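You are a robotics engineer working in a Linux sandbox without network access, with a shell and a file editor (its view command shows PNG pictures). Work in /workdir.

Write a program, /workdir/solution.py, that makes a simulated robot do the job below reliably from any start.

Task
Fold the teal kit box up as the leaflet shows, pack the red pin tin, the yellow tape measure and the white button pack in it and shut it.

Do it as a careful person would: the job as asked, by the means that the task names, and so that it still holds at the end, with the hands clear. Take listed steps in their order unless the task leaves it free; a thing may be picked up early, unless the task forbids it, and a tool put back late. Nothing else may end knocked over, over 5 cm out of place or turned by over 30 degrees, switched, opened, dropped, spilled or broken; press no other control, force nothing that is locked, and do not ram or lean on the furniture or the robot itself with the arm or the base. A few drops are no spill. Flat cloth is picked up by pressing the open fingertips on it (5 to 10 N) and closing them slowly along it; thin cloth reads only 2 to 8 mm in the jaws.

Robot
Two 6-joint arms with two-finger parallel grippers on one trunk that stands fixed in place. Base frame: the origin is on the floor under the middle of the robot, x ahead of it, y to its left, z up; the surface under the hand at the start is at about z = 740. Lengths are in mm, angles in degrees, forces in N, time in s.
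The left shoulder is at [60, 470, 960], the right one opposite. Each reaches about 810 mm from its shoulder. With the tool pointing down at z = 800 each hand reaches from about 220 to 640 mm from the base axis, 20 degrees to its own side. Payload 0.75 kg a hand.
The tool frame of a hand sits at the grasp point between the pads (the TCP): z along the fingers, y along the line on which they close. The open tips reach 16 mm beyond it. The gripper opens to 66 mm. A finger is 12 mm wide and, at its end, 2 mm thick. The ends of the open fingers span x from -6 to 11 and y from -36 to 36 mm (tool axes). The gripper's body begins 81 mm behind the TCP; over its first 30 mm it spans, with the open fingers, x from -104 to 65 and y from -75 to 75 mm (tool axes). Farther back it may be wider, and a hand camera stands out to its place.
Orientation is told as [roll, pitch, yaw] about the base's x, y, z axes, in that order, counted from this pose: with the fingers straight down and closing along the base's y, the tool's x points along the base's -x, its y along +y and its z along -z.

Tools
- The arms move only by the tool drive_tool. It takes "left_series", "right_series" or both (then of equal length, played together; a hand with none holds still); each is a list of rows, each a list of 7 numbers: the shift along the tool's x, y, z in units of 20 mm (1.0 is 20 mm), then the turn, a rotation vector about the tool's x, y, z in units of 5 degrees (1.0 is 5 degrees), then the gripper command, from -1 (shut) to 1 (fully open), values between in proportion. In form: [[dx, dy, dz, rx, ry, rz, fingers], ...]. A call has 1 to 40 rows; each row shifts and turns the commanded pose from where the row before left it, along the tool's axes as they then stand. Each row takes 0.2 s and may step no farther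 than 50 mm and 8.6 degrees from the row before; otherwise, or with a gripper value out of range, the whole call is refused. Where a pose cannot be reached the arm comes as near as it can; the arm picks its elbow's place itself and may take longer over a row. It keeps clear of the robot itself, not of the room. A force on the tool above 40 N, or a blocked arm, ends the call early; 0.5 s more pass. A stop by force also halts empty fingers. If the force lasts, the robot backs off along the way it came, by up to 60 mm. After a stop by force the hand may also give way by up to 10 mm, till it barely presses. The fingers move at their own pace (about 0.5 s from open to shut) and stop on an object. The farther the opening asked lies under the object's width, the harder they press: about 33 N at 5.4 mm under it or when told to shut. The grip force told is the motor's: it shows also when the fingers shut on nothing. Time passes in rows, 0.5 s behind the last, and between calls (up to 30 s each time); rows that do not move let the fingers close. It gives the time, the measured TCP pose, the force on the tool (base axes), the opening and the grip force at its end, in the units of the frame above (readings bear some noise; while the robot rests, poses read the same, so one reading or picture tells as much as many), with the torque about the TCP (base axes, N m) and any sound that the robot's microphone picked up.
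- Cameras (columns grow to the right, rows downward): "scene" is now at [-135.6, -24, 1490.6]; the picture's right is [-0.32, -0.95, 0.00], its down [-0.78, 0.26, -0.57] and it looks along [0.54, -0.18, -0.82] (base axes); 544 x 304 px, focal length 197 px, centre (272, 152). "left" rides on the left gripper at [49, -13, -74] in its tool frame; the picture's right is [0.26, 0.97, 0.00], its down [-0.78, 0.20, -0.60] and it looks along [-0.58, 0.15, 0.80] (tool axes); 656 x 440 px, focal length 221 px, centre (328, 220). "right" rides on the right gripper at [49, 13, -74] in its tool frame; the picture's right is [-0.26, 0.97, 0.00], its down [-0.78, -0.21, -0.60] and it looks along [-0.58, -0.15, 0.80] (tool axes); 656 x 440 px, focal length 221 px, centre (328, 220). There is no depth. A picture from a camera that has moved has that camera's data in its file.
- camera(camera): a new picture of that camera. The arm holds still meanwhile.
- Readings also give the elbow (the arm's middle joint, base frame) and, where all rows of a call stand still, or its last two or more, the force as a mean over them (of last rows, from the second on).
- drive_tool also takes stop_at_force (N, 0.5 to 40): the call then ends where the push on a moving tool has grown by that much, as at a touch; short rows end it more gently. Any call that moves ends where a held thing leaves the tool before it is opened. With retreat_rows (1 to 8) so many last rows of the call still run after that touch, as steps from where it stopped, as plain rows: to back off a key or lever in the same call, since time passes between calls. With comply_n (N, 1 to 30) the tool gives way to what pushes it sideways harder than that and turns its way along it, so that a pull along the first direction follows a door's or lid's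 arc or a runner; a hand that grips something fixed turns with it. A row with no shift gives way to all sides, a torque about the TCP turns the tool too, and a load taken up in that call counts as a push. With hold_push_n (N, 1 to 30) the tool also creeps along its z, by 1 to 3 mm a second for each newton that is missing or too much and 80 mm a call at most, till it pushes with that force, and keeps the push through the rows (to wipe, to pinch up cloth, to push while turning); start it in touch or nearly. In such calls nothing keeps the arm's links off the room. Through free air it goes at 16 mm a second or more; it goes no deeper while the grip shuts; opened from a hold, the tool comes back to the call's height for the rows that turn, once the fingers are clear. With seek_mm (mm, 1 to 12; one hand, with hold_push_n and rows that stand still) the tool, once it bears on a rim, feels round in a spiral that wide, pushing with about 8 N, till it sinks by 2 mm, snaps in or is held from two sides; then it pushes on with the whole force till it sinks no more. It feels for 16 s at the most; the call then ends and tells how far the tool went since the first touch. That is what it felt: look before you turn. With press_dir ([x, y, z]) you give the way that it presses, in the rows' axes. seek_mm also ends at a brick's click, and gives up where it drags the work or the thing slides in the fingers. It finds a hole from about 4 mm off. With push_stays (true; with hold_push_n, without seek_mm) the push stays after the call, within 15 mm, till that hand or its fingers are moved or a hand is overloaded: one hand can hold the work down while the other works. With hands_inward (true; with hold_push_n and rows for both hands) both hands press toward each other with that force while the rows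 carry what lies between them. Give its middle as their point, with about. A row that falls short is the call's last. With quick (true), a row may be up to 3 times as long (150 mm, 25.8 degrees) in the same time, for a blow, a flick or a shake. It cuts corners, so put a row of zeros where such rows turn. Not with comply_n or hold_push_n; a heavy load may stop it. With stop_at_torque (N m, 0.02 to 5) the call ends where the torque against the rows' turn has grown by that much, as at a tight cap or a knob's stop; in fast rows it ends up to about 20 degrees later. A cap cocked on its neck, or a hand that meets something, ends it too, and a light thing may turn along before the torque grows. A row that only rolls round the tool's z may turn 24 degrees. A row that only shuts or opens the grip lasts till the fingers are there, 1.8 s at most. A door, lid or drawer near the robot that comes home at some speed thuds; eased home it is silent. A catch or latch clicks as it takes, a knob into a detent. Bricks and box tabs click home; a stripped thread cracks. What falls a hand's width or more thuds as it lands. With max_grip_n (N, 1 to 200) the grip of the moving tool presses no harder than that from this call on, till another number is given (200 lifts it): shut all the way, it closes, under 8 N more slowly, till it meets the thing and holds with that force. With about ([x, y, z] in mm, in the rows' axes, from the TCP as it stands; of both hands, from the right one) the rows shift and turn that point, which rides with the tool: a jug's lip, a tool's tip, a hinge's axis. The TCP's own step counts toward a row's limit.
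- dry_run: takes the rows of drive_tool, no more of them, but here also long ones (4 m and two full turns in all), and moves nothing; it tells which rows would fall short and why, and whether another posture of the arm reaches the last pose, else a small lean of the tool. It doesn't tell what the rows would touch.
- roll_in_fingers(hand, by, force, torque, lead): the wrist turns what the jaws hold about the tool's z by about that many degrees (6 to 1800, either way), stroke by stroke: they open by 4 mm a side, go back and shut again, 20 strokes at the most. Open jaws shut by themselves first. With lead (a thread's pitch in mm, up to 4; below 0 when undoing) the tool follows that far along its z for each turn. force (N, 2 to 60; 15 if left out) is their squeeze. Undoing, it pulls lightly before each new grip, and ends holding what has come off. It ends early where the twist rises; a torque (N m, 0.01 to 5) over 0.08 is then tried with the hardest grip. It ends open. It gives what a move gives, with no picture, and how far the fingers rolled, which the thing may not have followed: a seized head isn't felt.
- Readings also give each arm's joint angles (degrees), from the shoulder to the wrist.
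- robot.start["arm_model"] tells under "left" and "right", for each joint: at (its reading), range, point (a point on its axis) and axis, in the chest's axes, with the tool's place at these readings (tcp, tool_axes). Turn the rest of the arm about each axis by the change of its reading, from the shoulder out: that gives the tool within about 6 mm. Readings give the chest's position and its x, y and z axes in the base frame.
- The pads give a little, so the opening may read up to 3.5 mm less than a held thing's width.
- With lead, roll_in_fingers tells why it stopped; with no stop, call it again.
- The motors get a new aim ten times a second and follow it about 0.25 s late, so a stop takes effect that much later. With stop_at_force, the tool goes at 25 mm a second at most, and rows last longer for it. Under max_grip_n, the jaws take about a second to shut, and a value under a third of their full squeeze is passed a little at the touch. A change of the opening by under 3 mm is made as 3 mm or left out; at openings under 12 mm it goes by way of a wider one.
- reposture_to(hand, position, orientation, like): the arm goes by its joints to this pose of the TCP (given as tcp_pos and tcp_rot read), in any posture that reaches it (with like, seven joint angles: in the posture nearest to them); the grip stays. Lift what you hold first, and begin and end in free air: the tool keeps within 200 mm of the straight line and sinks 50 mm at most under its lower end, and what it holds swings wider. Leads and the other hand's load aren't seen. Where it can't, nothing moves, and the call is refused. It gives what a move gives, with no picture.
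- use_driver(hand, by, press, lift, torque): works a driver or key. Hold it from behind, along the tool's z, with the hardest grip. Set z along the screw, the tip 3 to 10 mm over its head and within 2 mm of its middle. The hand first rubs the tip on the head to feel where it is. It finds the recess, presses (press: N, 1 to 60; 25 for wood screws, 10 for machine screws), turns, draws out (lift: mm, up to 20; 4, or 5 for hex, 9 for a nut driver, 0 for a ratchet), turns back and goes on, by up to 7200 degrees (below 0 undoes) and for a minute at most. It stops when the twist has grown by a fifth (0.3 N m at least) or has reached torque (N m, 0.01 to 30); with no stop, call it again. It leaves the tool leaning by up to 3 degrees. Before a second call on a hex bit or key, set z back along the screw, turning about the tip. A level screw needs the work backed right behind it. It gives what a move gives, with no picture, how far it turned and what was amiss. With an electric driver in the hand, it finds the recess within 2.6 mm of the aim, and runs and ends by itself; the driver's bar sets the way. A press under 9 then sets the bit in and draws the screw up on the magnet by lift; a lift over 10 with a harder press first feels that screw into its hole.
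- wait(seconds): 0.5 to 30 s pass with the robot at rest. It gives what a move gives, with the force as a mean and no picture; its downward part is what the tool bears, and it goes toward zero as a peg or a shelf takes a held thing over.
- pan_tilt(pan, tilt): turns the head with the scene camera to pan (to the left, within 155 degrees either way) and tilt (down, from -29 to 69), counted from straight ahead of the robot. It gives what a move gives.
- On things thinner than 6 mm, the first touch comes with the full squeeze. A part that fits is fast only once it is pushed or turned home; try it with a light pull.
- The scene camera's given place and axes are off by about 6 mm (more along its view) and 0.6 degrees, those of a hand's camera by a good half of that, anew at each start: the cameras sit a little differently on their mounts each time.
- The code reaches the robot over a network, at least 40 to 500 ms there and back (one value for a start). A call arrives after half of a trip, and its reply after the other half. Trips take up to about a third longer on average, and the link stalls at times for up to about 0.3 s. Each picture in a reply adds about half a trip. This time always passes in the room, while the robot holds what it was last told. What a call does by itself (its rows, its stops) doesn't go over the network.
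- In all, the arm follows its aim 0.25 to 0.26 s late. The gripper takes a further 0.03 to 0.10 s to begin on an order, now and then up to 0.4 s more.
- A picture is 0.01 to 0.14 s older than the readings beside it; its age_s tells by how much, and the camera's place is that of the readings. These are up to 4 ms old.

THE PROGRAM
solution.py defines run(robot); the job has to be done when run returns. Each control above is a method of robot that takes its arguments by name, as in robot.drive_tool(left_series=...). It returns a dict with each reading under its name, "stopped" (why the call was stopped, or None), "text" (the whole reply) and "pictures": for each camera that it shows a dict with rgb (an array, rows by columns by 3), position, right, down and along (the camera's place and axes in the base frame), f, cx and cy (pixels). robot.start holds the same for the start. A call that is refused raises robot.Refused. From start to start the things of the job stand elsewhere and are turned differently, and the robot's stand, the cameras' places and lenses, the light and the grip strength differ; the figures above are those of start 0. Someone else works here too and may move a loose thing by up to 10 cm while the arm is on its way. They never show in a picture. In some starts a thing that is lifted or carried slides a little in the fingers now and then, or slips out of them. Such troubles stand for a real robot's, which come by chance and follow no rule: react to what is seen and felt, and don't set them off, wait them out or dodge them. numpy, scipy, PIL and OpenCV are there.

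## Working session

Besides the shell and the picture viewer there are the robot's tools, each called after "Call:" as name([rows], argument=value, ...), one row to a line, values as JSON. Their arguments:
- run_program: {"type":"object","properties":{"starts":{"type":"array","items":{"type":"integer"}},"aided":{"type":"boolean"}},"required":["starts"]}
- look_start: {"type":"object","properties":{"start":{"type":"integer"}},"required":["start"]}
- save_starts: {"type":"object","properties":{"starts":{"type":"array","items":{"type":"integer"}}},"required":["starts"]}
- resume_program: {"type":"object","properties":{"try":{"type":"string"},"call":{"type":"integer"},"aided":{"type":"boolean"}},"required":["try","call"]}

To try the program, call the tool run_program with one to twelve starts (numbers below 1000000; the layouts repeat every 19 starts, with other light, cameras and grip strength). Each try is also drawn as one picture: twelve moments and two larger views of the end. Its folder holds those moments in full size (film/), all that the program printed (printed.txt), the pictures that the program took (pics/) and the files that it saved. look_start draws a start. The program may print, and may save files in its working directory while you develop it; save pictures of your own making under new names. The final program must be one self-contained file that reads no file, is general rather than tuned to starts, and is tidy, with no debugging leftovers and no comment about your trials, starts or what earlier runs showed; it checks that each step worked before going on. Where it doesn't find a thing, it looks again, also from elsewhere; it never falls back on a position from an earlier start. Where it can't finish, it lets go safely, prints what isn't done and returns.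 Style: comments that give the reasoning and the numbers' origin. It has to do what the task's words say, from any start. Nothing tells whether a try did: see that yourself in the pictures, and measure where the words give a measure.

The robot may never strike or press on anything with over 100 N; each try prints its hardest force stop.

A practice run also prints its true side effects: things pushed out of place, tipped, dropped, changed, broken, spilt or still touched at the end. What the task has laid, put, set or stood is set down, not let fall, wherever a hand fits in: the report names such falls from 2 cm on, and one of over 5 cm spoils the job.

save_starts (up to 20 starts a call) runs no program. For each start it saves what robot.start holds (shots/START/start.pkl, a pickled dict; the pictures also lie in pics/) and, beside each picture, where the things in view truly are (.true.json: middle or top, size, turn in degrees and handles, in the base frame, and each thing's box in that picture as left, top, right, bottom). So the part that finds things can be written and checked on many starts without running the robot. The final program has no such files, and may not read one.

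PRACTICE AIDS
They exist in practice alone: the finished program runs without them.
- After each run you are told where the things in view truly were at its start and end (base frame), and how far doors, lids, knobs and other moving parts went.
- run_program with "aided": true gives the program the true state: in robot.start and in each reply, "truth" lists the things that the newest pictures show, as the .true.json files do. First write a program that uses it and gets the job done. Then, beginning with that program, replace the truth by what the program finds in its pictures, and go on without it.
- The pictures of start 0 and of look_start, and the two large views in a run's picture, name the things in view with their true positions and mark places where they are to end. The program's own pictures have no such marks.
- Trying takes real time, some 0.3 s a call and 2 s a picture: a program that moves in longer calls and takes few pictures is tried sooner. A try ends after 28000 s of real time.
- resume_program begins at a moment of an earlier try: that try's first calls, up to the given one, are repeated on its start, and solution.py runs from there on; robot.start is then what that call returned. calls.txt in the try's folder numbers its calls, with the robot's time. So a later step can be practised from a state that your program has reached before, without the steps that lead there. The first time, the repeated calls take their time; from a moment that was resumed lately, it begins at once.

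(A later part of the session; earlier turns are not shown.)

```bash
cd /workdir/dev; for s in 197 204; do echo "=== $s"; ./sec 063_start$s 'CHECKPOINT 7' 75 200 | grep -v "^ margin"; done
```

```text
=== 197
CHECKPOINT 7 call 709 t 1286.3 x=339 y=119 yaw=15 F=89.5 Ff=89.6 fr=89.5 to=92.7 in=86.5 Fb=91.3 N=90.4 Nf=89.6 Nb=93
>best_placing
<best_placing [276 0 -15] cpu 1.2
>slide [276 0 -15]
 710 go r [-130 -436 242] e[-1.4 -1.9 1.9] F[5 2 1] o66 g0 | 
 711 go l [100 -1 122] e[10.6 -1.4 13.1] F[-4 6 0] o46 g0 | 
 -> 713 l 0.78/352 [-0.2 -0.8 1.9] x=339 y=119 yaw=15 F=89.5 Ff=89.6 fr=89.5 to=92.7 in=86.5 Fb=91.3 N=90.4 Nf=89.6 Nb=93 
 714 tow l [105 -11 69] e[15.5 -11.6 5.7] F[0 -1 3] o46 g0 | 
 715 tow l [104 -5 69] e[14.7 -5.4 6.3] F[-5 7 1] o46 g0 | 
 716 tow l [91 -1 63] e[2 -1.3 0.2] F[1 -1 2] o46 g0 | 
 717 tow l [96 -9 30] e[6.9 -8.8 1.3] F[0 0 2] o46 g0 | 
 718 tow l [91 1 34] e[1.3 0.8 5.1] F[3 -3 0] o2 g21 | x=341 y=120
 719 tow l [4 -142 40] e[23.1 4 7.3] F[-4 10 2] o2 g22 | x=293 y=6 yaw=-14 z=747 tilt=3 F=91.5 ba=-1.4
 720 tow l [5 -145 34] e[23.5 1.2 1.5] F[2 -3 8] o2 g22 | x=294 y=4 yaw=-15 z=741 tilt=0 ba=-0
 721 tow l [0 -140 34] e[18.9 6 1.3] F[2 -2 6] o2 g22 | x=288 y=7
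 722 tow l [-1 -142 34] e[17.9 3.6 1.2] F[1 3 10] o2 g22 | y=5 yaw=-16
 723 tow l [-4 -140 34] e[14.9 6.2 1.3] F[0 4 7] o2 g22 | x=284 y=7
 724 tow l [-16 -141 63] e[2.9 5.2 -1.6] F[-1 1 -4] o46 g0 | y=6 z=742
 725 tow l [-16 -139 108] e[3.3 6.7 -1.5] F[-1 1 -3] o46 g0 | 
 -> 727 l 0.80/298 [-0.5 -0.5 1.9] x=284 y=6 yaw=-16 F=91.5 Ff=89.6 fr=89.5 to=92.7 in=86.5 Fb=91.3 N=90.4 Nf=89.6 Nb=93 
>best_placing
<best_placing None cpu 0.8
>best_placing
<best_placing None cpu 0.7
>best_placing
<best_placing None cpu 0.7
>best_placing
<best_placing None cpu 0.7
 728 go l [95 197 75] e[-5.5 -8.1 -6.5] F[9 -3 -3] o66 g0 | 
 -> 730 l 0.82/447 [0.2 -1 0.3] x=284 y=6 yaw=-16 F=91.5 Ff=89.6 fr=89.5 to=92.7 in=86.5 Fb=91.3 N=90.4 Nf=89.6 Nb=93 
>lift far wing left -205
 731 lift l [97 188 7] e[-3.3 -16.9 -4.5] F[0 1 3] o63 g0 | 
 732 lift l [98 194 13] e[-2.5 -10.7 1.7] F[8 -3 -3] o63 g0 | 
 733 lift l [98 198 12] e[-1.9 -6.6 1] F[8 -3 -3] o63 g0 | 
 734 lift l [99 200 15] e[-1.1 -5.2 4.2] F[-8 3 2] o63 g0 | 
 735 lift l [100 202 10] e[-0.4 -2.5 -0.9] F[2 0 2] o63 g0 | 
 736 lift l [97 204 0] e[-3.4 -1.5 -0.9] F[-8 3 4] o63 g0 | 
 737 set_astride l [99 203 0] e[-1.4 -1.8 -0.8] F[-9 3 17] o62 g0 | 
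 738 set_astride l [99 204 0] e[-1.5 -1.4 -1.8] F[6 -3 16] o63 g0 | 
 739 set_astride l [99 204 0] e[-0.7 -1.4 -0.8] F[-11 2 24] o61 g0 | 
 740 catch_rim l [99 204 2] e[0.4 -1.2 -1.2] F[9 -2 16] o54 g15 | Fw=5.7
 741 lean_over l [93 204 13] e[-2.9 -0.2 -2.3] F[-3 0 23] o44 g0 | x=285 Fw=6.9
 742 lift l [97 203 2] e[1.2 -0.3 -0.6] F[-5 2 3] o46 g0 | x=286 y=5 z=743 tilt=1 Fw=2.4
 743 lift l [96 204 19] e[0.4 -0.4 0.7] F[1 -1 -5] o66 g0 | z=742 tilt=0 Fw=5.8
 744 lift l [97 209 82] e[-3.1 3.9 0.3] F[0 0 -4] o66 g0 | 
 -> 746 l 0.84/469 [0.2 -1.1 -0.1] x=286 y=5 yaw=-16 F=91.5 Ff=89.6 fr=89.5 to=92.7 in=86.5 Fb=91.3 N=90.4 Nf=89.6 Nb=93 Fw=5.8 
>best_placing
<best_placing [264 0 -20] cpu 1.0
>slide [264 0 -20]
 747 go l [92 10 113] e[3.4 10 3.6] F[-10 7 -1] o46 g0 | 
 -> 749 l 0.80/306 [-0.3 -0.6 1.7] x=286 y=5 yaw=-16 F=91.5 Ff=89.6 fr=89.5 to=92.7 in=86.5 Fb=91.3 N=90.4 Nf=89.6 Nb=93 Fw=5.8 
 750 tow l [100 15 64] e[12.2 15.2 0.5] F[-1 1 2] o46 g0 | 
 751 tow l [97 10 62] e[9.1 10.4 -0.8] F[0 0 1] o46 g0 | 
 752 tow l [93 10 62] e[4.4 9.9 -1.4] F[1 -1 1] o46 g0 | 
 753 tow l [92 7 58] e[3.4 7 -4.6] F[8 -6 -1] o46 g0 | 
 754 tow l [89 4 63] e[1 4 -0.2] F[0 1 -4] o46 g0 | 
 755 tow l [91 1 30] e[2.4 0.8 0.7] F[-1 1 2] o46 g0 | 
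 756 tow l [88 0 27] e[-0.2 -0.1 -2.4] F[3 -4 0] o2 g22 | x=284 y=6
 757 tow l [86 -2 31] e[20 18.9 -2.4] F[13 -4 -4] o2 g22 | x=283 y=5 yaw=-17 z=745 tilt=1 ba=-1
 758 tow l [86 -2 32] e[19.1 19.7 -0.7] F[19 -5 -4] o2 g22 | x=282 y=6 z=746
 759 tow l [86 -1 33] e[19.2 19.9 -0.5] F[17 -3 -5] o2 g22 | z=747
 760 tow l [85 -1 33] e[18.4 20.7 0.1] F[21 -4 -4] o2 g22 | yaw=-16
 761 tow l [87 -5 38] e[20.6 16.4 4.8] F[-1 10 0] o2 g22 | x=284 y=3 yaw=-18 z=749 tilt=2
 762 tow l [67 -18 66] e[0.6 3.1 1] F[8 1 -4] o47 g3 | x=291 y=-1 yaw=-19 z=763 tilt=11
 763 tow l [60 -23 114] e[-6 -1.7 4.9] F[3 3 -2] o47 g2 | x=297 y=-6 yaw=-21 z=791 tilt=27
=== 204
CHECKPOINT 7 call 489 t 850.8 x=335 y=78 yaw=9 fr=89.4 to=91.8 F=89.4 Ff=89.6 in=87.4 N=91 Fb=94.6 Nb=93.3 Fw=1 Nf=89.6
>best_placing
<best_placing [342 80 5] cpu 1.8
>slide [342 80 5]
 490 go r [-69 -401 242] e[2.4 -2 1.7] F[6 1 1] o66 g0 | 
 491 go l [98 -7 138] e[8.8 -6.6 29.3] F[-5 7 0] o47 g0 | 
 -> 493 l 0.85/575 [0.5 0.3 0.9] x=335 y=78 yaw=9 fr=89.4 to=91.8 F=89.4 Ff=89.6 in=87.4 N=91 Fb=94.6 Nb=93.3 Fw=1 Nf=89.6 
 494 tow l [89 -8 82] e[-0.3 -8.8 18.8] F[0 -2 3] o47 g0 | 
 495 tow l [92 0 66] e[2.5 -1.4 3.2] F[-4 5 2] o47 g0 | 
 496 tow l [91 -1 65] e[1.4 -2.5 2.2] F[0 0 2] o47 g0 | 
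 497 tow l [89 -1 65] e[-0 -2.2 1.8] F[1 -1 2] o47 g0 | 
 498 tow l [89 2 63] e[-0.1 0.8 -0.3] F[0 -1 2] o47 g0 | 
 499 tow l [90 -2 31] e[0.6 -3 2.5] F[1 0 2] o47 g0 | 
 500 tow l [90 -1 30] e[0.6 -1.6 0.9] F[2 -6 1] o2 g22 | 
 501 tow l [95 -4 36] e[-0.5 -1.7 2.9] F[-6 8 1] o2 g19 | x=340 y=82 yaw=5 z=746 tilt=1
 502 tow l [93 -3 33] e[-1.6 -0.9 0.1] F[-3 4 2] o2 g18 | x=339 y=84 z=744
 503 tow l [95 -2 31] e[-0.4 0.2 -1.6] F[4 -6 -1] o2 g18 | x=340 y=85 z=742 tilt=0
 504 tow l [96 0 35] e[0.6 1.4 1.6] F[-1 1 -4] o2 g18 | x=341 y=87 z=745 tilt=1
 505 tow l [97 -3 37] e[2 -1.2 3.7] F[-3 4 1] o2 g18 | x=343 y=84 z=747
 506 tow l [95 0 67] e[-0.5 1.4 2.1] F[0 0 -3] o46 g0 | x=344 y=82 z=742 tilt=0
 507 tow l [94 -1 111] e[-0.8 1 1.8] F[0 2 -3] o46 g0 | 
 -> 509 l 0.88/584 [0.3 -0 0.5] x=344 y=82 yaw=5 fr=89.4 to=91.8 F=89.4 Ff=89.6 in=87.4 N=91 Fb=94.4 Nb=93.3 Fw=1 Nf=89.6 
 510 go l [96 202 76] e[-4.6 -2.8 -5.3] F[7 -4 -2] o66 g0 | 
 -> 512 l 0.86/670 [-1.1 0.2 -0.3] x=344 y=82 yaw=5 fr=89.4 to=91.8 F=89.4 Ff=89.6 in=87.4 N=91 Fb=94.4 Nb=93.3 Fw=1 Nf=89.6 
>lift far wing left -205
 513 lift l [95 200 8] e[-5.3 -5.4 -3.8] F[-4 2 4] o63 g0 | Fw=-0
 514 lift l [101 199 12] e[0.4 -6.3 0.4] F[6 -3 -4] o63 g0 | 
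 515 lift l [100 202 11] e[0.1 -3 0.1] F[5 -3 -4] o63 g0 | 
 516 lift l [101 204 11] e[0.6 -0.7 -0.3] F[6 -4 -4] o63 g0 | 
 517 lift l [98 205 4] e[-2.1 -0.5 2.5] F[-5 3 10] o63 g0 | 
 518 set_astride l [99 204 4] e[-1.1 -0.6 2.8] F[-11 7 24] o62 g0 | 
 519 set_astride l [98 205 4] e[-1.9 -0.4 2] F[1 0 14] o62 g0 | 
 520 catch_rim l [100 204 4] e[1.5 -0.8 1.4] F[9 -2 16] o49 g12 | x=341 Fw=3.9
 521 lean_over l [97 204 14] e[-0.4 0.5 0.1] F[2 2 16] o41 g0 | x=340
 522 lift l [101 201 4] e[1.9 -2.2 1.5] F[-6 4 9] o42 g0 | x=341 y=81 Fw=0
 523 lift l [104 201 23] e[4.1 -2.2 2.3] F[2 -2 -4] o66 g0 | y=80 yaw=4 Fw=2.8
 524 lift l [103 210 80] e[2.9 5.2 -1.7] F[-1 1 -5] o66 g0 | 
 -> 526 l 0.79/636 [-1.2 0.2 -0.5] x=341 y=80 yaw=4 fr=89.4 to=91.8 F=89.4 Ff=89.6 in=87.4 N=91 Fb=94.3 Nb=93.3 Fw=2.8 Nf=89.6 
>lift far wing left -205
 527 lift l [98 200 12] e[-1.8 -5.4 0.6] F[1 0 2] o63 g0 | 
 528 lift l [100 202 11] e[-0.1 -2.8 0.1] F[6 -4 -4] o63 g0 | 
 529 lift l [100 204 11] e[-0.3 -1 -0] F[5 -3 -3] o63 g0 | 
 530 lift l [98 203 4] e[-1.9 -1.8 2.4] F[-3 2 8] o63 g0 | 
 531 set_astride l [99 203 4] e[-1.2 -1.7 2.9] F[-8 4 22] o62 g0 | 
 532 set_astride l [98 204 3] e[-1.8 -1.4 2.2] F[3 -1 16] o62 g0 | 
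 533 catch_rim l [100 204 4] e[0.9 -1.1 1.3] F[9 -3 14] o48 g8 | x=338 Fw=6.3
 534 lean_over l [98 203 14] e[0.7 -0.3 0.8] F[5 1 16] o42 g6 | x=339 y=79 yaw=5 Fw=33.8
 535 lean_over l [94 202 21] e[3.4 -1.9 0.7] F[-2 3 20] o40 g6 | x=338 y=78 Fw=55
 536 lift l [106 195 4] e[0.4 -5.5 1.5] F[-4 2 3] o49 g0 | x=336 y=76 yaw=4 z=741 Fw=23.7
 537 lift l [105 199 22] e[0.9 -0.6 1.4] F[-1 1 -4] o66 g0 | z=742
 538 lift l [100 210 84] e[-0.2 4.7 2.7] F[-1 0 -4] o66 g0 | 
 -> 540 l 0.79/626 [-0.7 -0.3 -0.4] x=336 y=76 yaw=4 fr=89.4 to=91.8 F=89.4 Ff=89.6 in=87.4 N=91 Fb=94.3 Nb=93.2 Fw=23.7 Nf=89.6 
>best_placing
<best_placing [360 40 5] cpu 1.8
>slide [360 40 5]
 541 go l [95 4 113] e[5.8 4.2 4.3] F[-6 7 -1] o45 g0 | 
 -> 543 l 0.87/576 [0.1 -0.1 0.5] x=336 y=76 yaw=4 fr=89.4 to=91.8 F=89.4 Ff=89.6 in=87.4 N=91 Fb=94.3 Nb=93.2 Fw=23.7 Nf=89.6 
 544 tow l [95 6 64] e[5.5 5.6 1.4] F[1 -1 3] o45 g0 | 
 545 tow l [91 2 61] e[1.6 2.3 -2.4] F[-6 7 0] o45 g0 | 
 546 tow l [90 1 62] e[0.8 0.5 -0.9] F[7 -8 -3] o45 g0 | 
 547 tow l [91 -1 30] e[1 -0.9 0.8] F[1 -1 3] o45 g0 | 
 548 tow l [88 0 28] e[-1.3 -0 -1.5] F[3 -4 1] o2 g24 | x=335 yaw=3
 549 tow l [113 -32 35] e[2.9 -1.2 1.8] F[-8 9 1] o2 g18 | x=362 y=43 yaw=5 z=747 tilt=1
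 550 tow l [110 -31 33] e[-0.5 -0.5 -0.4] F[7 -8 -3] o2 g19 | x=359 y=44 z=745 ba=-1
 551 tow l [108 -30 62] e[-1.8 0.5 -3.4] F[0 1 -4] o46 g0 | x=358 z=742 tilt=0
 552 tow l [110 -29 106] e[-0 2.1 -2.6] F[0 0 -4] o46 g0 | 
 -> 554 l 0.79/506 [-0.1 -0.1 0.3] x=358 y=44 yaw=5 fr=89.4 to=91.8 F=89.4 Ff=89.6 in=87.4 N=91 Fb=94.3 Nb=93.2 Fw=23.7 Nf=89.6 
```

```bash
cd /workdir/dev; cat src/e_place.py
```

```text
# ---------------------------------------------------------------------------------------------
# Placing the box. The strip between the deck and the leaflet is hardly wider than the blank, so
# before a step the box is slid, if need be, to a place that leaves room for it and for the next.
# ---------------------------------------------------------------------------------------------
# Fingers hold on card about twice as well as card holds on the table (0.8 against 0.4).
TABLE_FRICTION, SLIDING_PRESS = 0.4, 9.0
PLACINGS = np.stack(np.meshgrid(np.arange(264, 450, 6.0), np.arange(-40, 461, 20.0), np.arange(-35, 31, 5.0)), -1).reshape(-1, 3)


class Way:
    """One way of doing a step: its settings, each hand's key poses in the frame of the box (the first is
    where it hovers and looks), and the gap that these leave to the box and between the hands.
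    A step is given as a function that yields its ways for a box, the best liked first."""

    def __init__(self, settings, poses, gap):
        self.settings, self.poses, self.gap = settings, poses, gap
        if len(poses) == 2:
            self.gap = min(gap, *(hands_gap(a, b) for a in poses['left'][1:] for b in poses['right'][1:]))


def standing_sides(box):
    return [side for side in ('far', 'near') if box[side] > 60]


def side_pinch(box, side, hand, elevation, v=0):
    """A hand that comes along the blank from its own side, with its jaws open astride a side as that stands upright."""
    u = np.sign(PANELS[side].outward[0]) * HALF_WIDTH
    return Pose(box.at(u, v, 29), aim(box['yaw'] - 90 * SIDE[hand], elevation), 46)


def handles(box):
    """Holds by which the box can be slid, as hand, pose and gap. It is pinched by a side as soon as one stands.
    Till then a hand presses near its centre of weight, and so cannot turn it."""
    for elevation in (80, 64, 48):
        for hand in HANDS:
            for side in standing_sides(box):
                for v in (0, 35, -35):
                    pose = side_pinch(box, side, hand, elevation, v)
                    yield hand, pose, clearance([pose], raised(box, [side]))
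            for u, v in () if standing_sides(box) else ((0, 50), (45, 50), (0, 10), (45, 10)):
                pose = touching(box.at(u, v, CARD), aim(-75 * SIDE[hand], elevation), -SLIDING_PRESS * Z)
                yield hand, pose, clearance([pose], raised(box))


class Placer(Room):
    def rate(self, step, placings):
        """For each placing of the box, the best margin among a step's ways, and the way that has it."""
        best, chosen = np.full(len(placings), -25.0), np.full(len(placings), None)
        for way in step(self.box.placed(0 * Z)):
            margin = np.full(len(placings), min(way.gap, AMPLE))
            for hand, poses in way.poses.items():
                rolls = np.full((len(placings), 2), np.nan)
                for pose in poses[::-1]:
                    rivals = margin > best + 1
                    if rivals.any():
                        placed, before = pose.placed(placings[rivals]), rolls[rivals]
                        rolls[rivals] = self.arms[hand].joints(placed)[:, 3::2]
                        # The wrist's two rolls cannot go on past half a turn.
                        wraps = np.any(np.abs(rolls[rivals] - before) > 180, axis=1)
                        margin[rivals] = np.minimum(margin[rivals], self.margin(hand, placed) - 100 * wraps)
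            better = margin > best + 1
            best[better], chosen[better] = margin[better], way
            if np.all(best >= AMPLE - 1):
                break
        return best, chosen

    def choose(self, step):
        margins, ways = self.rate(step, self.box.placing[None])
        return margins[0], ways[0]

    def best_handles(self, paths):
        """For each of some paths of the box, the best margin that a hold has all along it, and that hold's hand and pose."""
        best, chosen = np.full(len(paths), -25.0), [None] * len(paths)
        for hand, pose, gap in handles(self.box.placed(0 * Z)):
            margin = np.full(len(paths), min(gap, AMPLE, self.margin(hand, pose.placed(self.box.placing))))
            rivals = margin > best + 1
            if rivals.any():
                along = self.margin(hand, pose.placed(paths[rivals].reshape(-1, 3))).reshape(rivals.sum(), -1)
                margin[rivals] = np.minimum(margin[rivals], along.min(1))
                for i in np.nonzero(margin > best + 1)[0]:
                    best[i], chosen[i] = margin[i], (hand, pose)
        return best, chosen

    def slide_path(self, end):
        """Placings that lead from the box's to another, past the leaflet and the board: margin and list.
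        If the straight way is barred, the box is drawn back, and turned so that it is narrow, while it goes along."""
        start = self.box.placing
        yaws = (start[2], end[2], 8) if standing_sides(self.box) else start[2:]
        best, allowed = (-np.inf, None), min(*self.lying_margin(self.box, np.array([start, end])), 8) - 1
        for vias in [()] + [[vec(min(start[0], end[0]) - back, y, yaw) for y in (start[1], end[1])] for back in (0, 15, 40) for yaw in yaws]:
            path = [start]
            for corner in (*vias, end):
                count = int(np.ceil(length((corner - path[-1]) * [1, 1, 4]) / 8))
                path += list(np.linspace(path[-1], corner, count + 1)[1:])
            margin = self.lying_margin(self.box, np.array(path)).min() - allowed
            if margin > best[0] + 0.5:
                best = (margin, np.array(path))
            if margin >= 0:
                break
        return best

    def best_placing(self, steps, later):
        """Where the box should go for some steps, with an eye to some later ones; None if there is no such place."""
        # The table ends 375 mm before the leaflet.
        placings = PLACINGS[PLACINGS[:, 0] >= min(self.box['x'], self.leaflet.foot[0] - 260)]
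        if not standing_sides(self.box):
            placings = placings[placings[:, 2] == 0] + self.box['yaw'] * Z
        lying = self.lying_margin(self.box, placings)
        placings, margin = placings[lying > -2], lying[lying > -2]
        for step in steps:
            margin = np.minimum(self.rate(step, placings)[0], margin)
            placings, margin = placings[margin > -15], margin[margin > -15]
        # A mm of margin is worth 40 mm of sliding, and a slide that is saved about 200 mm.
        worth = margin - length((placings - self.box.placing) * [1, 1, 3]) / 40
        good = worth > worth.max(initial=0) - 12
        placings, worth, share = placings[good], worth[good], 1
        worth += 2 * np.minimum(self.best_handles(placings[:, None])[0], 0)
        for following in later:
            share = np.minimum(share, np.clip(self.rate(following, placings)[0] / 6, 0, 1))
            worth += 5 * share * (margin[good] > 4)
        best = (-np.inf, None)
        for i in np.argsort(-worth)[:40]:
            if worth[i] <= best[0]:
                break
            clear, path = self.slide_path(placings[i])
            lack = min(0, clear + 2, self.best_handles(path[None])[0][0] + 4)
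            if lack > -10 and worth[i] + 2 * lack > best[0]:
                best = (worth[i] + 2 * lack, placings[i])
        return best[1]

    def drag(self, hand, path):
        """A fingertip presses on the flat blank and takes it along. The arm is soft, so it is led on by what it still lacks."""
        body, arm = self.body, self.arms[hand]
        body.fly(hand, path[0].free(10), within=2)
        dragging = [b.but(push=b.push + (b.p - a.p) / max(length(b.p - a.p), 2) * TABLE_FRICTION * SLIDING_PRESS) for a, b in zip(path, path[1:])]
        if not body.move(hand, path[0].free(), path[0], step=3) or not body.play({hand: dragging}):
            raise Stopped('the box does not slide')
        body.move(hand, arm.goal.shifted((path[-1].p - arm.pose.p) * [1, 1, 0]), step=3)
        self.let_go(hand, 70)

    def tow(self, hand, path):
        """The jaws take the box by a side. They lift that a little, so that they do not press the box on the table."""
        body, held = self.body, [pose.but(opening=0).free(4) for pose in path]
        body.fly(hand, path[0].free(34), within=2.5)
        body.fly(hand, path[0], step=12)
        body.play({hand: [path[0].but(opening=0)] * 7}, max_grip_n=18)
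        body.fly(hand, *held, step=12, within=1.5)
        body.move(hand, path[-1].but(opening=0), *[path[-1]] * 3, path[-1].free(36), step=12)
        body.fly(hand, path[-1].free(80))

    @guarded
    def slide(self, placing):
        placings = self.slide_path(placing)[1]
        hand, pose = self.best_handles(placings[None])[1][0]
        path, towed = list(map(pose.placed, placings)), bool(standing_sides(self.box))
        self.park(other(hand))
        self.go(hand, path[0].free(80))
        self.observe(hand)
        if self.sure and length(self.box.placing - placings[0]) < 6:
            self.expect(moved=length(placing - placings[0]) / 3)
            (self.tow if towed else self.drag)(hand, path)
            self.box, self.doubt = self.box.placed(placing), {**self.doubt, 'x': 9, 'y': 9, 'yaw': 4 if towed else 7}
            self.observe(hand)

    def make_room(self, steps, later, slides):
        """Slides the box unless some steps have their margins where it lies; each slide that was made already makes less do.
        Tells whether it tried."""
        margin = min(self.choose(step)[0] for step in steps)
        if margin >= max(2 - 3 * slides, -9) or slides > 4:
            return False
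        placing = self.best_placing(steps, later)
        if placing is not None and length((placing - self.box.placing) * [1, 1, 3]) > 4:
            self.slide(placing)
        return True

    @guarded
    def hover(self, hovers, away):
        for hand in HANDS:
            if hand not in hovers or hand in away and len(hovers) == 2 and hands_gap(self.arms[hand].goal, hovers[other(hand)]) < 10:
                self.park(hand)
        for hand in away:
            self.go(hand, hovers[hand])
        self.observe(*hovers)

    def get_ready(self, step, later=(), also=()):
        """Makes room for a step and maybe some more, takes the hands to where they hover for it, and looks at the box
        from there, since it may have been moved meanwhile. Gives the settings of the best way to do the step."""
        slides = 0
        for _ in range(12):
            if not self.sure:
                self.look_around()
            if self.make_room([step, *also], later, slides):
                slides += 1
                continue
            margin, way = self.choose(step)
            if margin < -15:
                break
            hovers = {hand: poses[0].placed(self.box.placing) for hand, poses in way.poses.items()}
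            away = [hand for hand, pose in hovers.items() if self.arms[hand].goal.steps_to(pose, 45) > 1]
            if not away and self.body.looked:
                return way.settings
            self.hover(hovers, away)
        raise Failed('there is no room on the table for the next step')
```

```bash
cd /workdir/dev; cat src/d_room.py src/j_job.py; cat build.sh; cat variant.py
```

```text
# ---------------------------------------------------------------------------------------------
# Keeping clear. The hand is a few blocks in the tool frame, as (x, |y|, distance behind the tips).
# ---------------------------------------------------------------------------------------------
HAND_BLOCKS = np.array([[[-30, -1, 97], [31, 75, 141]],      # the rail of the fingers
                        [[28, -1, 81], [61, 34, 108]],       # the hand camera
                        [[-108, -1, 111], [-28, 23, 158]],   # the housing opposite to it
                        [[-36, -1, 141], [32, 34, 240]]],    # the wrist
                       float)
BLOCK_POINTS = np.array([(x, y, -back) for low, high in HAND_BLOCKS for x in (low[0], high[0])
                         for y in (-high[1], high[1]) for back in (low[2], high[2])])
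# The robot keeps its arms off its own deck, which lies short of this x and under this z. In that it takes a hand
# as about these balls (middle and radius), and a forearm as 130 mm thick; dry runs bear this out to 4 mm.
DECK = vec(178, 833)
HAND_BALLS = np.array([(-4, 32, -10, 7), (-4, -32, -10, 7), (7.5, 46.5, -65, 12), (7.5, -46.5, -65, 12), (-6, 52, -104, 23),
                       (-6, -52, -104, 23), (-68, 0, -103, 42), (49, 9, -103, 7), (49, -9, -103, 7), (3.5, 0, -170, 40)])
# A margin (mm) that is good enough; more counts for nothing.
AMPLE = 12.0


def block_gap(points, low, high):
    """The least distance of some points from a block; below 0 if one is inside."""
    beyond = np.maximum(low - points, points - high)
    return (length(np.maximum(beyond, 0)) + np.minimum(beyond.max(-1), 0)).min(-1, initial=np.inf)


def deck_gap(points, radius):
    beyond = points[..., ::2] - DECK
    return (length(np.maximum(beyond, 0)) + np.minimum(beyond.max(-1), 0) - radius).min(-1)


def hand_gap(pose, points):
    """How far the nearest of some points is from a hand. A finger is a wedge 51 mm long."""
    local = (points - pose.p) @ pose.R * [1, 1, -1]
    local[:, 1] = np.abs(local[:, 1])
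    k = np.clip(local[:, 2:], 0, 51)
    finger = (vec(-4.7, pose.opening / 2, 0) + k * [-0.37, 0.1, 0],
              vec(4.7, pose.opening / 2 + 2.3, 97) + k * [0.41, 0.42, 0])
    return min(block_gap(local, low, high) for low, high in (finger, *HAND_BLOCKS))


def hand_points(pose):
    """The corners of a hand's blocks, and then points on the backs of its fingers."""
    fingers = [(x, s * (pose.opening / 2 + 2.3 + 0.42 * k), -k) for s in (1, -1)
               for x, k in ((-24, 51), (26, 51), (0, 24), (0, 0))]
    return pose.p[..., None, :] + np.vstack([BLOCK_POINTS, fingers]) @ np.swapaxes(pose.R, -1, -2)


def hands_gap(a, b):
    """The margin between two hands; the robot itself keeps them some 15 mm apart."""
    def outline(pose):
        corners = hand_points(pose)
        blocks = corners[:len(BLOCK_POINTS)].reshape(-1, 8, 1, 3)
        return np.vstack([corners, ((blocks + blocks.transpose(0, 2, 1, 3)) / 2).reshape(-1, 3)])
    return min(hand_gap(a, outline(b)), hand_gap(b, outline(a))) - 18


def box_points(box, without=()):
    """Points along the edges of the box's panels."""
    frames = [(box.frame(name), EDGES[name][0]) for name in PANELS if name not in without]
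    return np.vstack([p + points @ R.T for (p, R), points in frames])


def raised(box, without=()):
    points = box_points(box, without)
    return points[points[:, 2] > TABLE + 8]


def clearance(poses, points):
    """The least gap that some poses of a hand leave to some points and, but for the fingers, to the table."""
    return min(min(hand_gap(pose, points), hand_points(pose)[:len(BLOCK_POINTS), 2].min() - TABLE + 5) for pose in poses)


def touching(point, R, push, toward=-Z):
    """The pose in which the shut fingertips bear on a point, with the corner that lies toward a direction."""
    return Pose(point - R[:, 0] * np.clip(8 * toward @ R[:, 0], -1, 1) * 4.7, R, 0, push)


def facing(hand, point):
    """The heading from a hand's shoulder to a point."""
    return angle_of(*(point - shoulder(hand))[1::-1])


def other(hand):
    return HANDS[hand == 'left']


def guarded(step):
    """A step that is stopped is broken off. Its caller sees from the box how far it got."""
    def run(self, *settings):
        try:
            step(self, *settings)
        except Stopped:
            self.back_off()
    return run


class Room:
    """The robot among the things on the table: what it knows of them, what leaves room, and how a hand gets somewhere."""
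    PARK = {'left': Pose((330, 520, 1000), aim(-30, 80), FULL_OPENING),
            'right': Pose((330, -330, 980), aim(50, 75), FULL_OPENING)}
    # How far the box's values may stray between two looks, if nothing is done to them (mm, degrees). An ear is
    # often hidden or seen edge on, so no one look is trusted with it.
    DRIFT = {**dict.fromkeys(CREASES, 1.2), **dict.fromkeys(EARS, 11.0), 'x': 6.0, 'y': 6.0, 'yaw': 2.5}

    def __init__(self, body):
        self.body, self.arms = body, body.arms
        self.box = self.leaflet = self.board = None
        self.doubt, self.sure = dict(self.DRIFT), True
        # The creases whose angles are known better than a picture shows them: untouched, finished or locked.
        self.known = dict.fromkeys(CREASES, 0.0)

    def sight(self, name):
        view = self.body.look(name)
        camera = self.body.camera(view)
        self.leaflet.blank_out(view, camera)
        # The blank may lie partly behind the deck, whose edge is not to be taken for its own.
        deck = np.array([(x, y, DECK[1]) for x in (-60, DECK[0] + 6) for y in (-620, 620)])
        cv2.fillConvexPoly(view.kind, shape_in(view, camera, deck), UNSEEN)
        return view, camera

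    def expect(self, creases=(), doubt=25.0, moved=0.0):
        """Notes how a step should have left some creases, and how far it may have moved the box."""
        self.box = self.box.but(creases)
        self.known = {name: angle for name, angle in self.known.items() if name not in creases}
        self.doubt.update(dict.fromkeys(creases, doubt))
        for key, more in zip(PLACE, (moved, moved, moved / 3)):
            self.doubt[key] = max(self.doubt[key], more)

    def distrust(self, names, doubt, moved=0.0):
        """Notes that some creases may have been bent a little in passing."""
        self.doubt.update({name: max(self.doubt[name], doubt) for name in names})
        self.expect(moved=moved)

    def settle(self, creases):
        self.known.update(creases)
        self.box = self.box.but(creases)

    def observe(self, *hands, outcomes=()):
        """Looks at the box with some hands and with the scene camera."""
        for hand in hands:
            self.arms[hand].correct(0 * Z)
        sights = [self.sight(name) for name in (*hands, 'scene')]
        self.box, doubt = self.box.but(self.known), {**self.doubt, **dict.fromkeys(self.known, 0.7)}
        fit = follow_box(sights, self.box, doubt, outcomes)
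        if fit.share < 0.55:
            # Someone may have moved the box by 10 cm, or a step has not gone as it should.
            loose = {key: value if key in self.known else max(value, 9) for key, value in doubt.items()}
            wide = follow_box(sights, self.box, loose, outcomes, 115)
            fit = wide if wide.count > 1.25 * fit.count else fit
        self.sure, self.body.looked = fit.share > 0.3 and fit.count > 25, True
        if self.sure:
            self.box, self.doubt = fit.box, {key: np.hypot(fit.errors[key], self.DRIFT[key] * (key not in self.known)) for key in doubt}
            for hand, error in zip(hands, fit.cameras):
                self.arms[hand].correct(np.clip(error[:3] + np.cross(np.radians(error[3:]), 150 * self.arms[hand].goal.R[:, 2]), -6, 6))

    def look_around(self):
        """Looks at the box from further off, from one place after another, till it is made out."""
        for beside, z in ((150, 910), (230, 960), (110, 980)):
            self.distrust(CREASES, 12, 15)
            for hand, s in SIDE.items():
                self.go(hand, Pose((np.clip(self.box['x'] - 20, 310, 380), self.box['y'] + 40 + (beside + 30) * s, z), aim(-90 * s, 90, 15 * s), FULL_OPENING))
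            self.observe(*HANDS)
            if self.sure:
                return
        raise Failed('the box cannot be made out')

    def own_margin(self, hand, pose):
        """The margin (mm) that a pose, or each of a stack, leaves to the joints' limits and the deck; and points of the forearm."""
        arm = self.arms[hand]
        q = arm.joints(pose)
        p, R, joints = chain(hand, q + arm.lag[:, 0] + arm.give(q, pose))
        elbow, wrist = joints[2][0][..., None, :], joints[3][0][..., None, :]
        forearm = wrist + (elbow - wrist) * np.linspace(0, 0.8, 6)[:, None]
        told, true = (deck_gap(tip[..., None, :] + HAND_BALLS[:, :3] @ np.swapaxes(axes, -1, -2), HAND_BALLS[:, 3])
                      for tip, axes in ((p + R @ TIP, R), (pose.p, pose.R)))
        # With its elbow folded, an arm is near its own pedestal as well. A hand that presses leads its command about more.
        deck = np.min([told, true + 4, deck_gap(forearm, 65)], axis=0) - 5 - np.clip(0.7 * (q[..., 2] - 135), 0, 20)
        deck = deck - arm.wary - 0.2 * length(pose.push)
        reach = length(UPPER_ARM) + FOREARM - length(wrist[..., 0, :] - shoulder(hand)) - 4
        # A joint's degree counts as 3 mm; 4 degrees stay in hand for sag and pressing.
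        return np.min([3 * (inside_range(q) - 4), deck, reach], axis=0), forearm

    def margin(self, hand, pose, fingers_clear=True):
        """The least margin that a pose, or each of a stack, leaves to the robot itself and to the furnishings."""
        (own, forearm), corners = self.own_margin(hand, pose), hand_points(pose)
        # Only the hand's corners are tested, so the leaflet is taken a little wider and higher than it is.
        return np.min([own, self.leaflet.gap(corners, 20), self.leaflet.gap(forearm) - 45,
                       self.board.gap(corners[..., :None if fingers_clear else len(BLOCK_POINTS), :])], axis=0)

    def lying_margin(self, box, placings):
        """The margin that the box itself leaves to the leaflet and the board, at each of some placings."""
        flat = box.placed(0 * Z)
        points = np.vstack([flat.at(*corner, 0, name) for name, panel in PANELS.items()
                            for corner in np.vstack([panel.outline, (panel.outline + np.roll(panel.outline, 1, 0)) / 2])])
        points = points[length(points[:, :2] / [88, 120]) > 1]
        points = points @ np.swapaxes(rot(Z, placings[..., 2]), -1, -2) + (placings * [1, 1, 0])[..., None, :]
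        return np.minimum(self.leaflet.gap(points, 5), self.board.gap(points) - 4)

    def route(self, hand, pose):
        """Poses that lead up, over and down to a pose, by the lowest way that is clear."""
        arm, points, neighbour = self.arms[hand], raised(self.box), self.arms[other(hand)].goal
        start, best = arm.goal.free(), None

        def margin(at):
            gap = hands_gap(at, neighbour) if length(at.p - neighbour.p) < 520 else np.inf
            return min(self.margin(hand, at), hand_gap(at, points), gap, hand_points(at)[:, 2].min() - TABLE)

        enough = min(15, margin(start), margin(pose)) - 2
        for height in (0, 820, 870, 930, 1010, 1080):
            ends = [end.shifted(max(height - end.p[2], 0) * Z) for end in (start, pose)]
            if height and not all(map(arm.reaches, ends)):
                continue
            over = arm.swing(*ends)
            worst = min(map(margin, over + [start.toward(ends[0], 0.5), pose.toward(ends[1], 0.5)]))
            if best is None or worst > best[0]:
                best = (worst, over + [pose])
            if worst >= enough:
                break
        return best[1] if best[0] > min(enough, 0) - 6 else None

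    def go(self, hand, pose, within=None):
        """Takes a hand to a pose through free air; the other hand is parked if it bars the way."""
        for way_out in (25 * Z, vec(30, 0, 20), vec(20, 40 * SIDE[hand], 30)):
            route = self.route(hand, pose)
            if route is None and pose is not self.PARK[hand]:
                self.park(other(hand))
                route = self.route(hand, pose)
            if route is None:
                raise Stopped(f'there is no clear way for the {hand} hand')
            try:
                return self.body.fly(hand, *route, step=32, within=within)
            except Stopped:
                self.body.move(hand, self.arms[hand].pose.but(opening=self.arms[hand].goal.opening).shifted(way_out), step=8)
        raise Stopped(f'the {hand} hand was stopped on its way')

    def park(self, hand):
        if length(self.arms[hand].goal.p - self.PARK[hand].p) > 5:
            self.go(hand, self.PARK[hand])

    def press(self, hand, pose):
        """Comes down on a pose from above and takes up its push."""
        self.go(hand, pose.free(10), within=2)
        self.body.move(hand, pose.free(), pose, step=4)

    def let_go(self, hand, rise=25.0):
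        """Takes the push off where the hand stands, so that the springy arm does not drag the box."""
        arm = self.arms[hand]
        here = arm.pose.but(opening=arm.goal.opening)
        arm.ahead, lifted = np.zeros(3), here.free(min(rise, 12))
        path = self.body.path(hand, [here.but(push=arm.goal.push / 2), here, lifted], 6)
        self.body.play({hand: path + [here.free(z) for z in np.arange(rise, 12, -15)[::-1]]})

    def withdraw(self):
        """Lets go with both hands, and draws them back along their fingers and up."""
        for hand, arm in self.arms.items():
            if arm.pose.p[2] < TABLE + 200:
                arm.ahead, here = np.zeros(3), arm.pose.but(opening=arm.goal.opening)
                loose = here.but(opening=min(arm.opening + 10, FULL_OPENING))
                drawn = loose.shifted(-15 * loose.R[:, 2])
                for poses, step in (([here, loose, drawn], 5), ([drawn.free(max(TABLE + 95 - drawn.p[2], 20))], 12)):
                    with suppress(Stopped):
                        self.body.release(hand, *poses, step=step)

    def back_off(self):
        self.withdraw()
        for hand, arm in self.arms.items():
            if arm.flipped:
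                with suppress(Stopped):
                    self.body.move(hand, arm.goal.free(max(TABLE + 220 - arm.goal.p[2], 0)), step=20)
                self.body.reposture(hand, self.PARK[hand])
        # The hands' cameras may see little from here, so what was in doubt stays so till the next look.
        doubted = [name for name in CREASES if self.doubt[name] > 10]
        self.distrust(doubted, 25, 15)
        self.observe(*HANDS)
        self.distrust(doubted, 20, 10)
        self.body.looked = False


# ---------------------------------------------------------------------------------------------
# The job.
# ---------------------------------------------------------------------------------------------
def survey_poses(hand, box, higher):
    """Poses from which a hand sees the flat blank. They differ in every joint, so that each joint's zero shows."""
    s = SIDE[hand]
    x, y = np.clip(box['x'], 250, 480), np.clip(box['y'], -100, 270) + (60 if hand == 'left' else -30)
    return [Pose((max(x + dx, 290), y + dy * s, z + higher), R, FULL_OPENING) for dx, dy, z, R in (
        (-20, 90, 900, aim(-90 * s, 90, 15 * s)), (-20, 20, 850, aim(-80 * s, 60, 90 * s)), (-40, 20, 870, aim(0, 105)),
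        (10, 20, 850, aim(-60 * s, 55, -100 * s)), (-10, 60, 850, aim(-90 * s, 80)))]


class Job(Packer):
    def swing_to(self, hand, pose):
        """Before the room is known: takes a hand, high over the table, to a pose or the nearest that it reaches. Tells whether it got there."""
        arm = self.arms[hand]
        shifts = np.stack(np.meshgrid(np.arange(-60, 21, 10), np.arange(0, 241, 20) * SIDE[hand], (0, 20, 40)), -1).reshape(-1, 3)
        lack = np.maximum(10 - self.own_margin(hand, pose.shifted(shifts))[0], 0)
        try:
            self.body.fly(hand, *arm.swing(arm.goal, pose.shifted(shifts[np.argmin(length(shifts * [2, 1, 2]) + 50 * lack)]))[1:], step=32)
        except Stopped:
            return False
        return True

    def survey(self):
        """Finds the flat blank, calibrates both arms on it, and finds the leaflet and the board."""
        body = self.body
        views = [View(name, picture) for name, picture in body.robot.start['pictures'].items()]
        for higher in (0, 15, 30):
            box = search_blank(sum(card_map(view, view.given) * (1 if view.name == 'scene' else 0.3) for view in views), np.arange(-60, 61, 3))[1]
            self.swing_to('right', self.PARK['right'])
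            views = []
            for hand in HANDS:
                views += [body.look(hand) for pose in survey_poses(hand, box, higher) if self.swing_to(hand, pose)]
                self.swing_to(hand, self.PARK[hand])
            overview = [body.look('right'), body.look('scene')]
            views.append(overview[1])
            if len(views) < 9:
                continue
            # Someone may have moved the blank meanwhile; then the views do not agree, and are taken anew.
            cals, body.scene_error, self.box, misses = calibrate(views, box)
            if sum(len(miss) >= 50 and np.median(np.abs(miss)) < 1 for miss in misses) < len(views) - 2:
                continue
            for hand, arm in self.arms.items():
                arm.cal = cals[hand]
                arm.goal = arm.pose
            self.leaflet = Leaflet.find([(view, body.camera(view)) for view in views], self.box)
            self.board = Board.find([(view, body.camera(view)) for view in overview])
            if self.leaflet and self.board:
                return
        raise Failed('the blank, the leaflet and the board cannot all be made out')

    def stand_back(self):
        """The box is not slid with things in it, so it first goes where there is room for packing and shutting too."""
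        self.park('right')
        self.arms['right'].correct(0 * Z)
        self.board = Board.find([self.sight('right'), self.sight('scene')]) or self.board
        for name in SIZES:
            self.find_thing(name)
        self.fold_back([*map(self.pack_step, SIZES), shut_step])

    def steps(self):
        """The job's steps in their order: what each is called, its method, and what that is given.
        The lid's flaps are creased while it still lies on the table, which then backs them."""
        ears, flaps = [*map(ear_step, EARS), crease_step, roll_step], [strokes_on('near wing'), strokes_on('tuck')]
        return [('finding the box', self.survey),
                ('folding the far side', self.fold, 'far', 2, 70, 170, 200, [strokes_on('near')]),
                ('folding the near side', self.fold, 'near', 2, 70, 170, 200, ears[:1]),
                *((f'folding the {name}', self.fold_ear, name, ears[i + 1:]) for i, name in enumerate(EARS)),
                ('locking the front wall', self.lock_front),
                ('folding the far wing', self.fold, 'far wing', 2, 80, 165, 24, flaps),
                ('folding the near wing', self.fold, 'near wing', 2, 80, 165, 24, flaps[1:]),
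                ('folding the tuck flap', self.fold, 'tuck', 1, 45, 115, 24, []),
                ('standing the back wall up', self.stand_back),
                *((f'packing the {name}', self.pack, name) for name in SIZES),
                ('shutting the lid', self.shut)]

    def do(self, step, *settings):
        """A step that fails is begun once more, with the hands drawn back and after a fresh look at the box."""
        try:
            step(*settings)
        except (Failed, self.body.robot.Refused):
            if not (self.leaflet and self.board):
                raise
            self.back_off()
            self.sure = False
            step(*settings)


def run(robot):
    job = Job(Body(robot))
    steps = job.steps()
    try:
        while steps:
            job.do(*steps[0][1:])
            steps.pop(0)
        print('The box is folded, packed and shut.')
    except (Failed, robot.Refused) as trouble:
        print(f'Stopped, since {trouble}. Not done: {", ".join(step[0] for step in steps)}.')
        job.withdraw()
#!/bin/bash
cd /workdir/dev; cat src/*.py "$@" > ../solution.py; python3 -m py_compile ../solution.py
VARIANT = dict(limit=2300, wall=6350, help=False)
```

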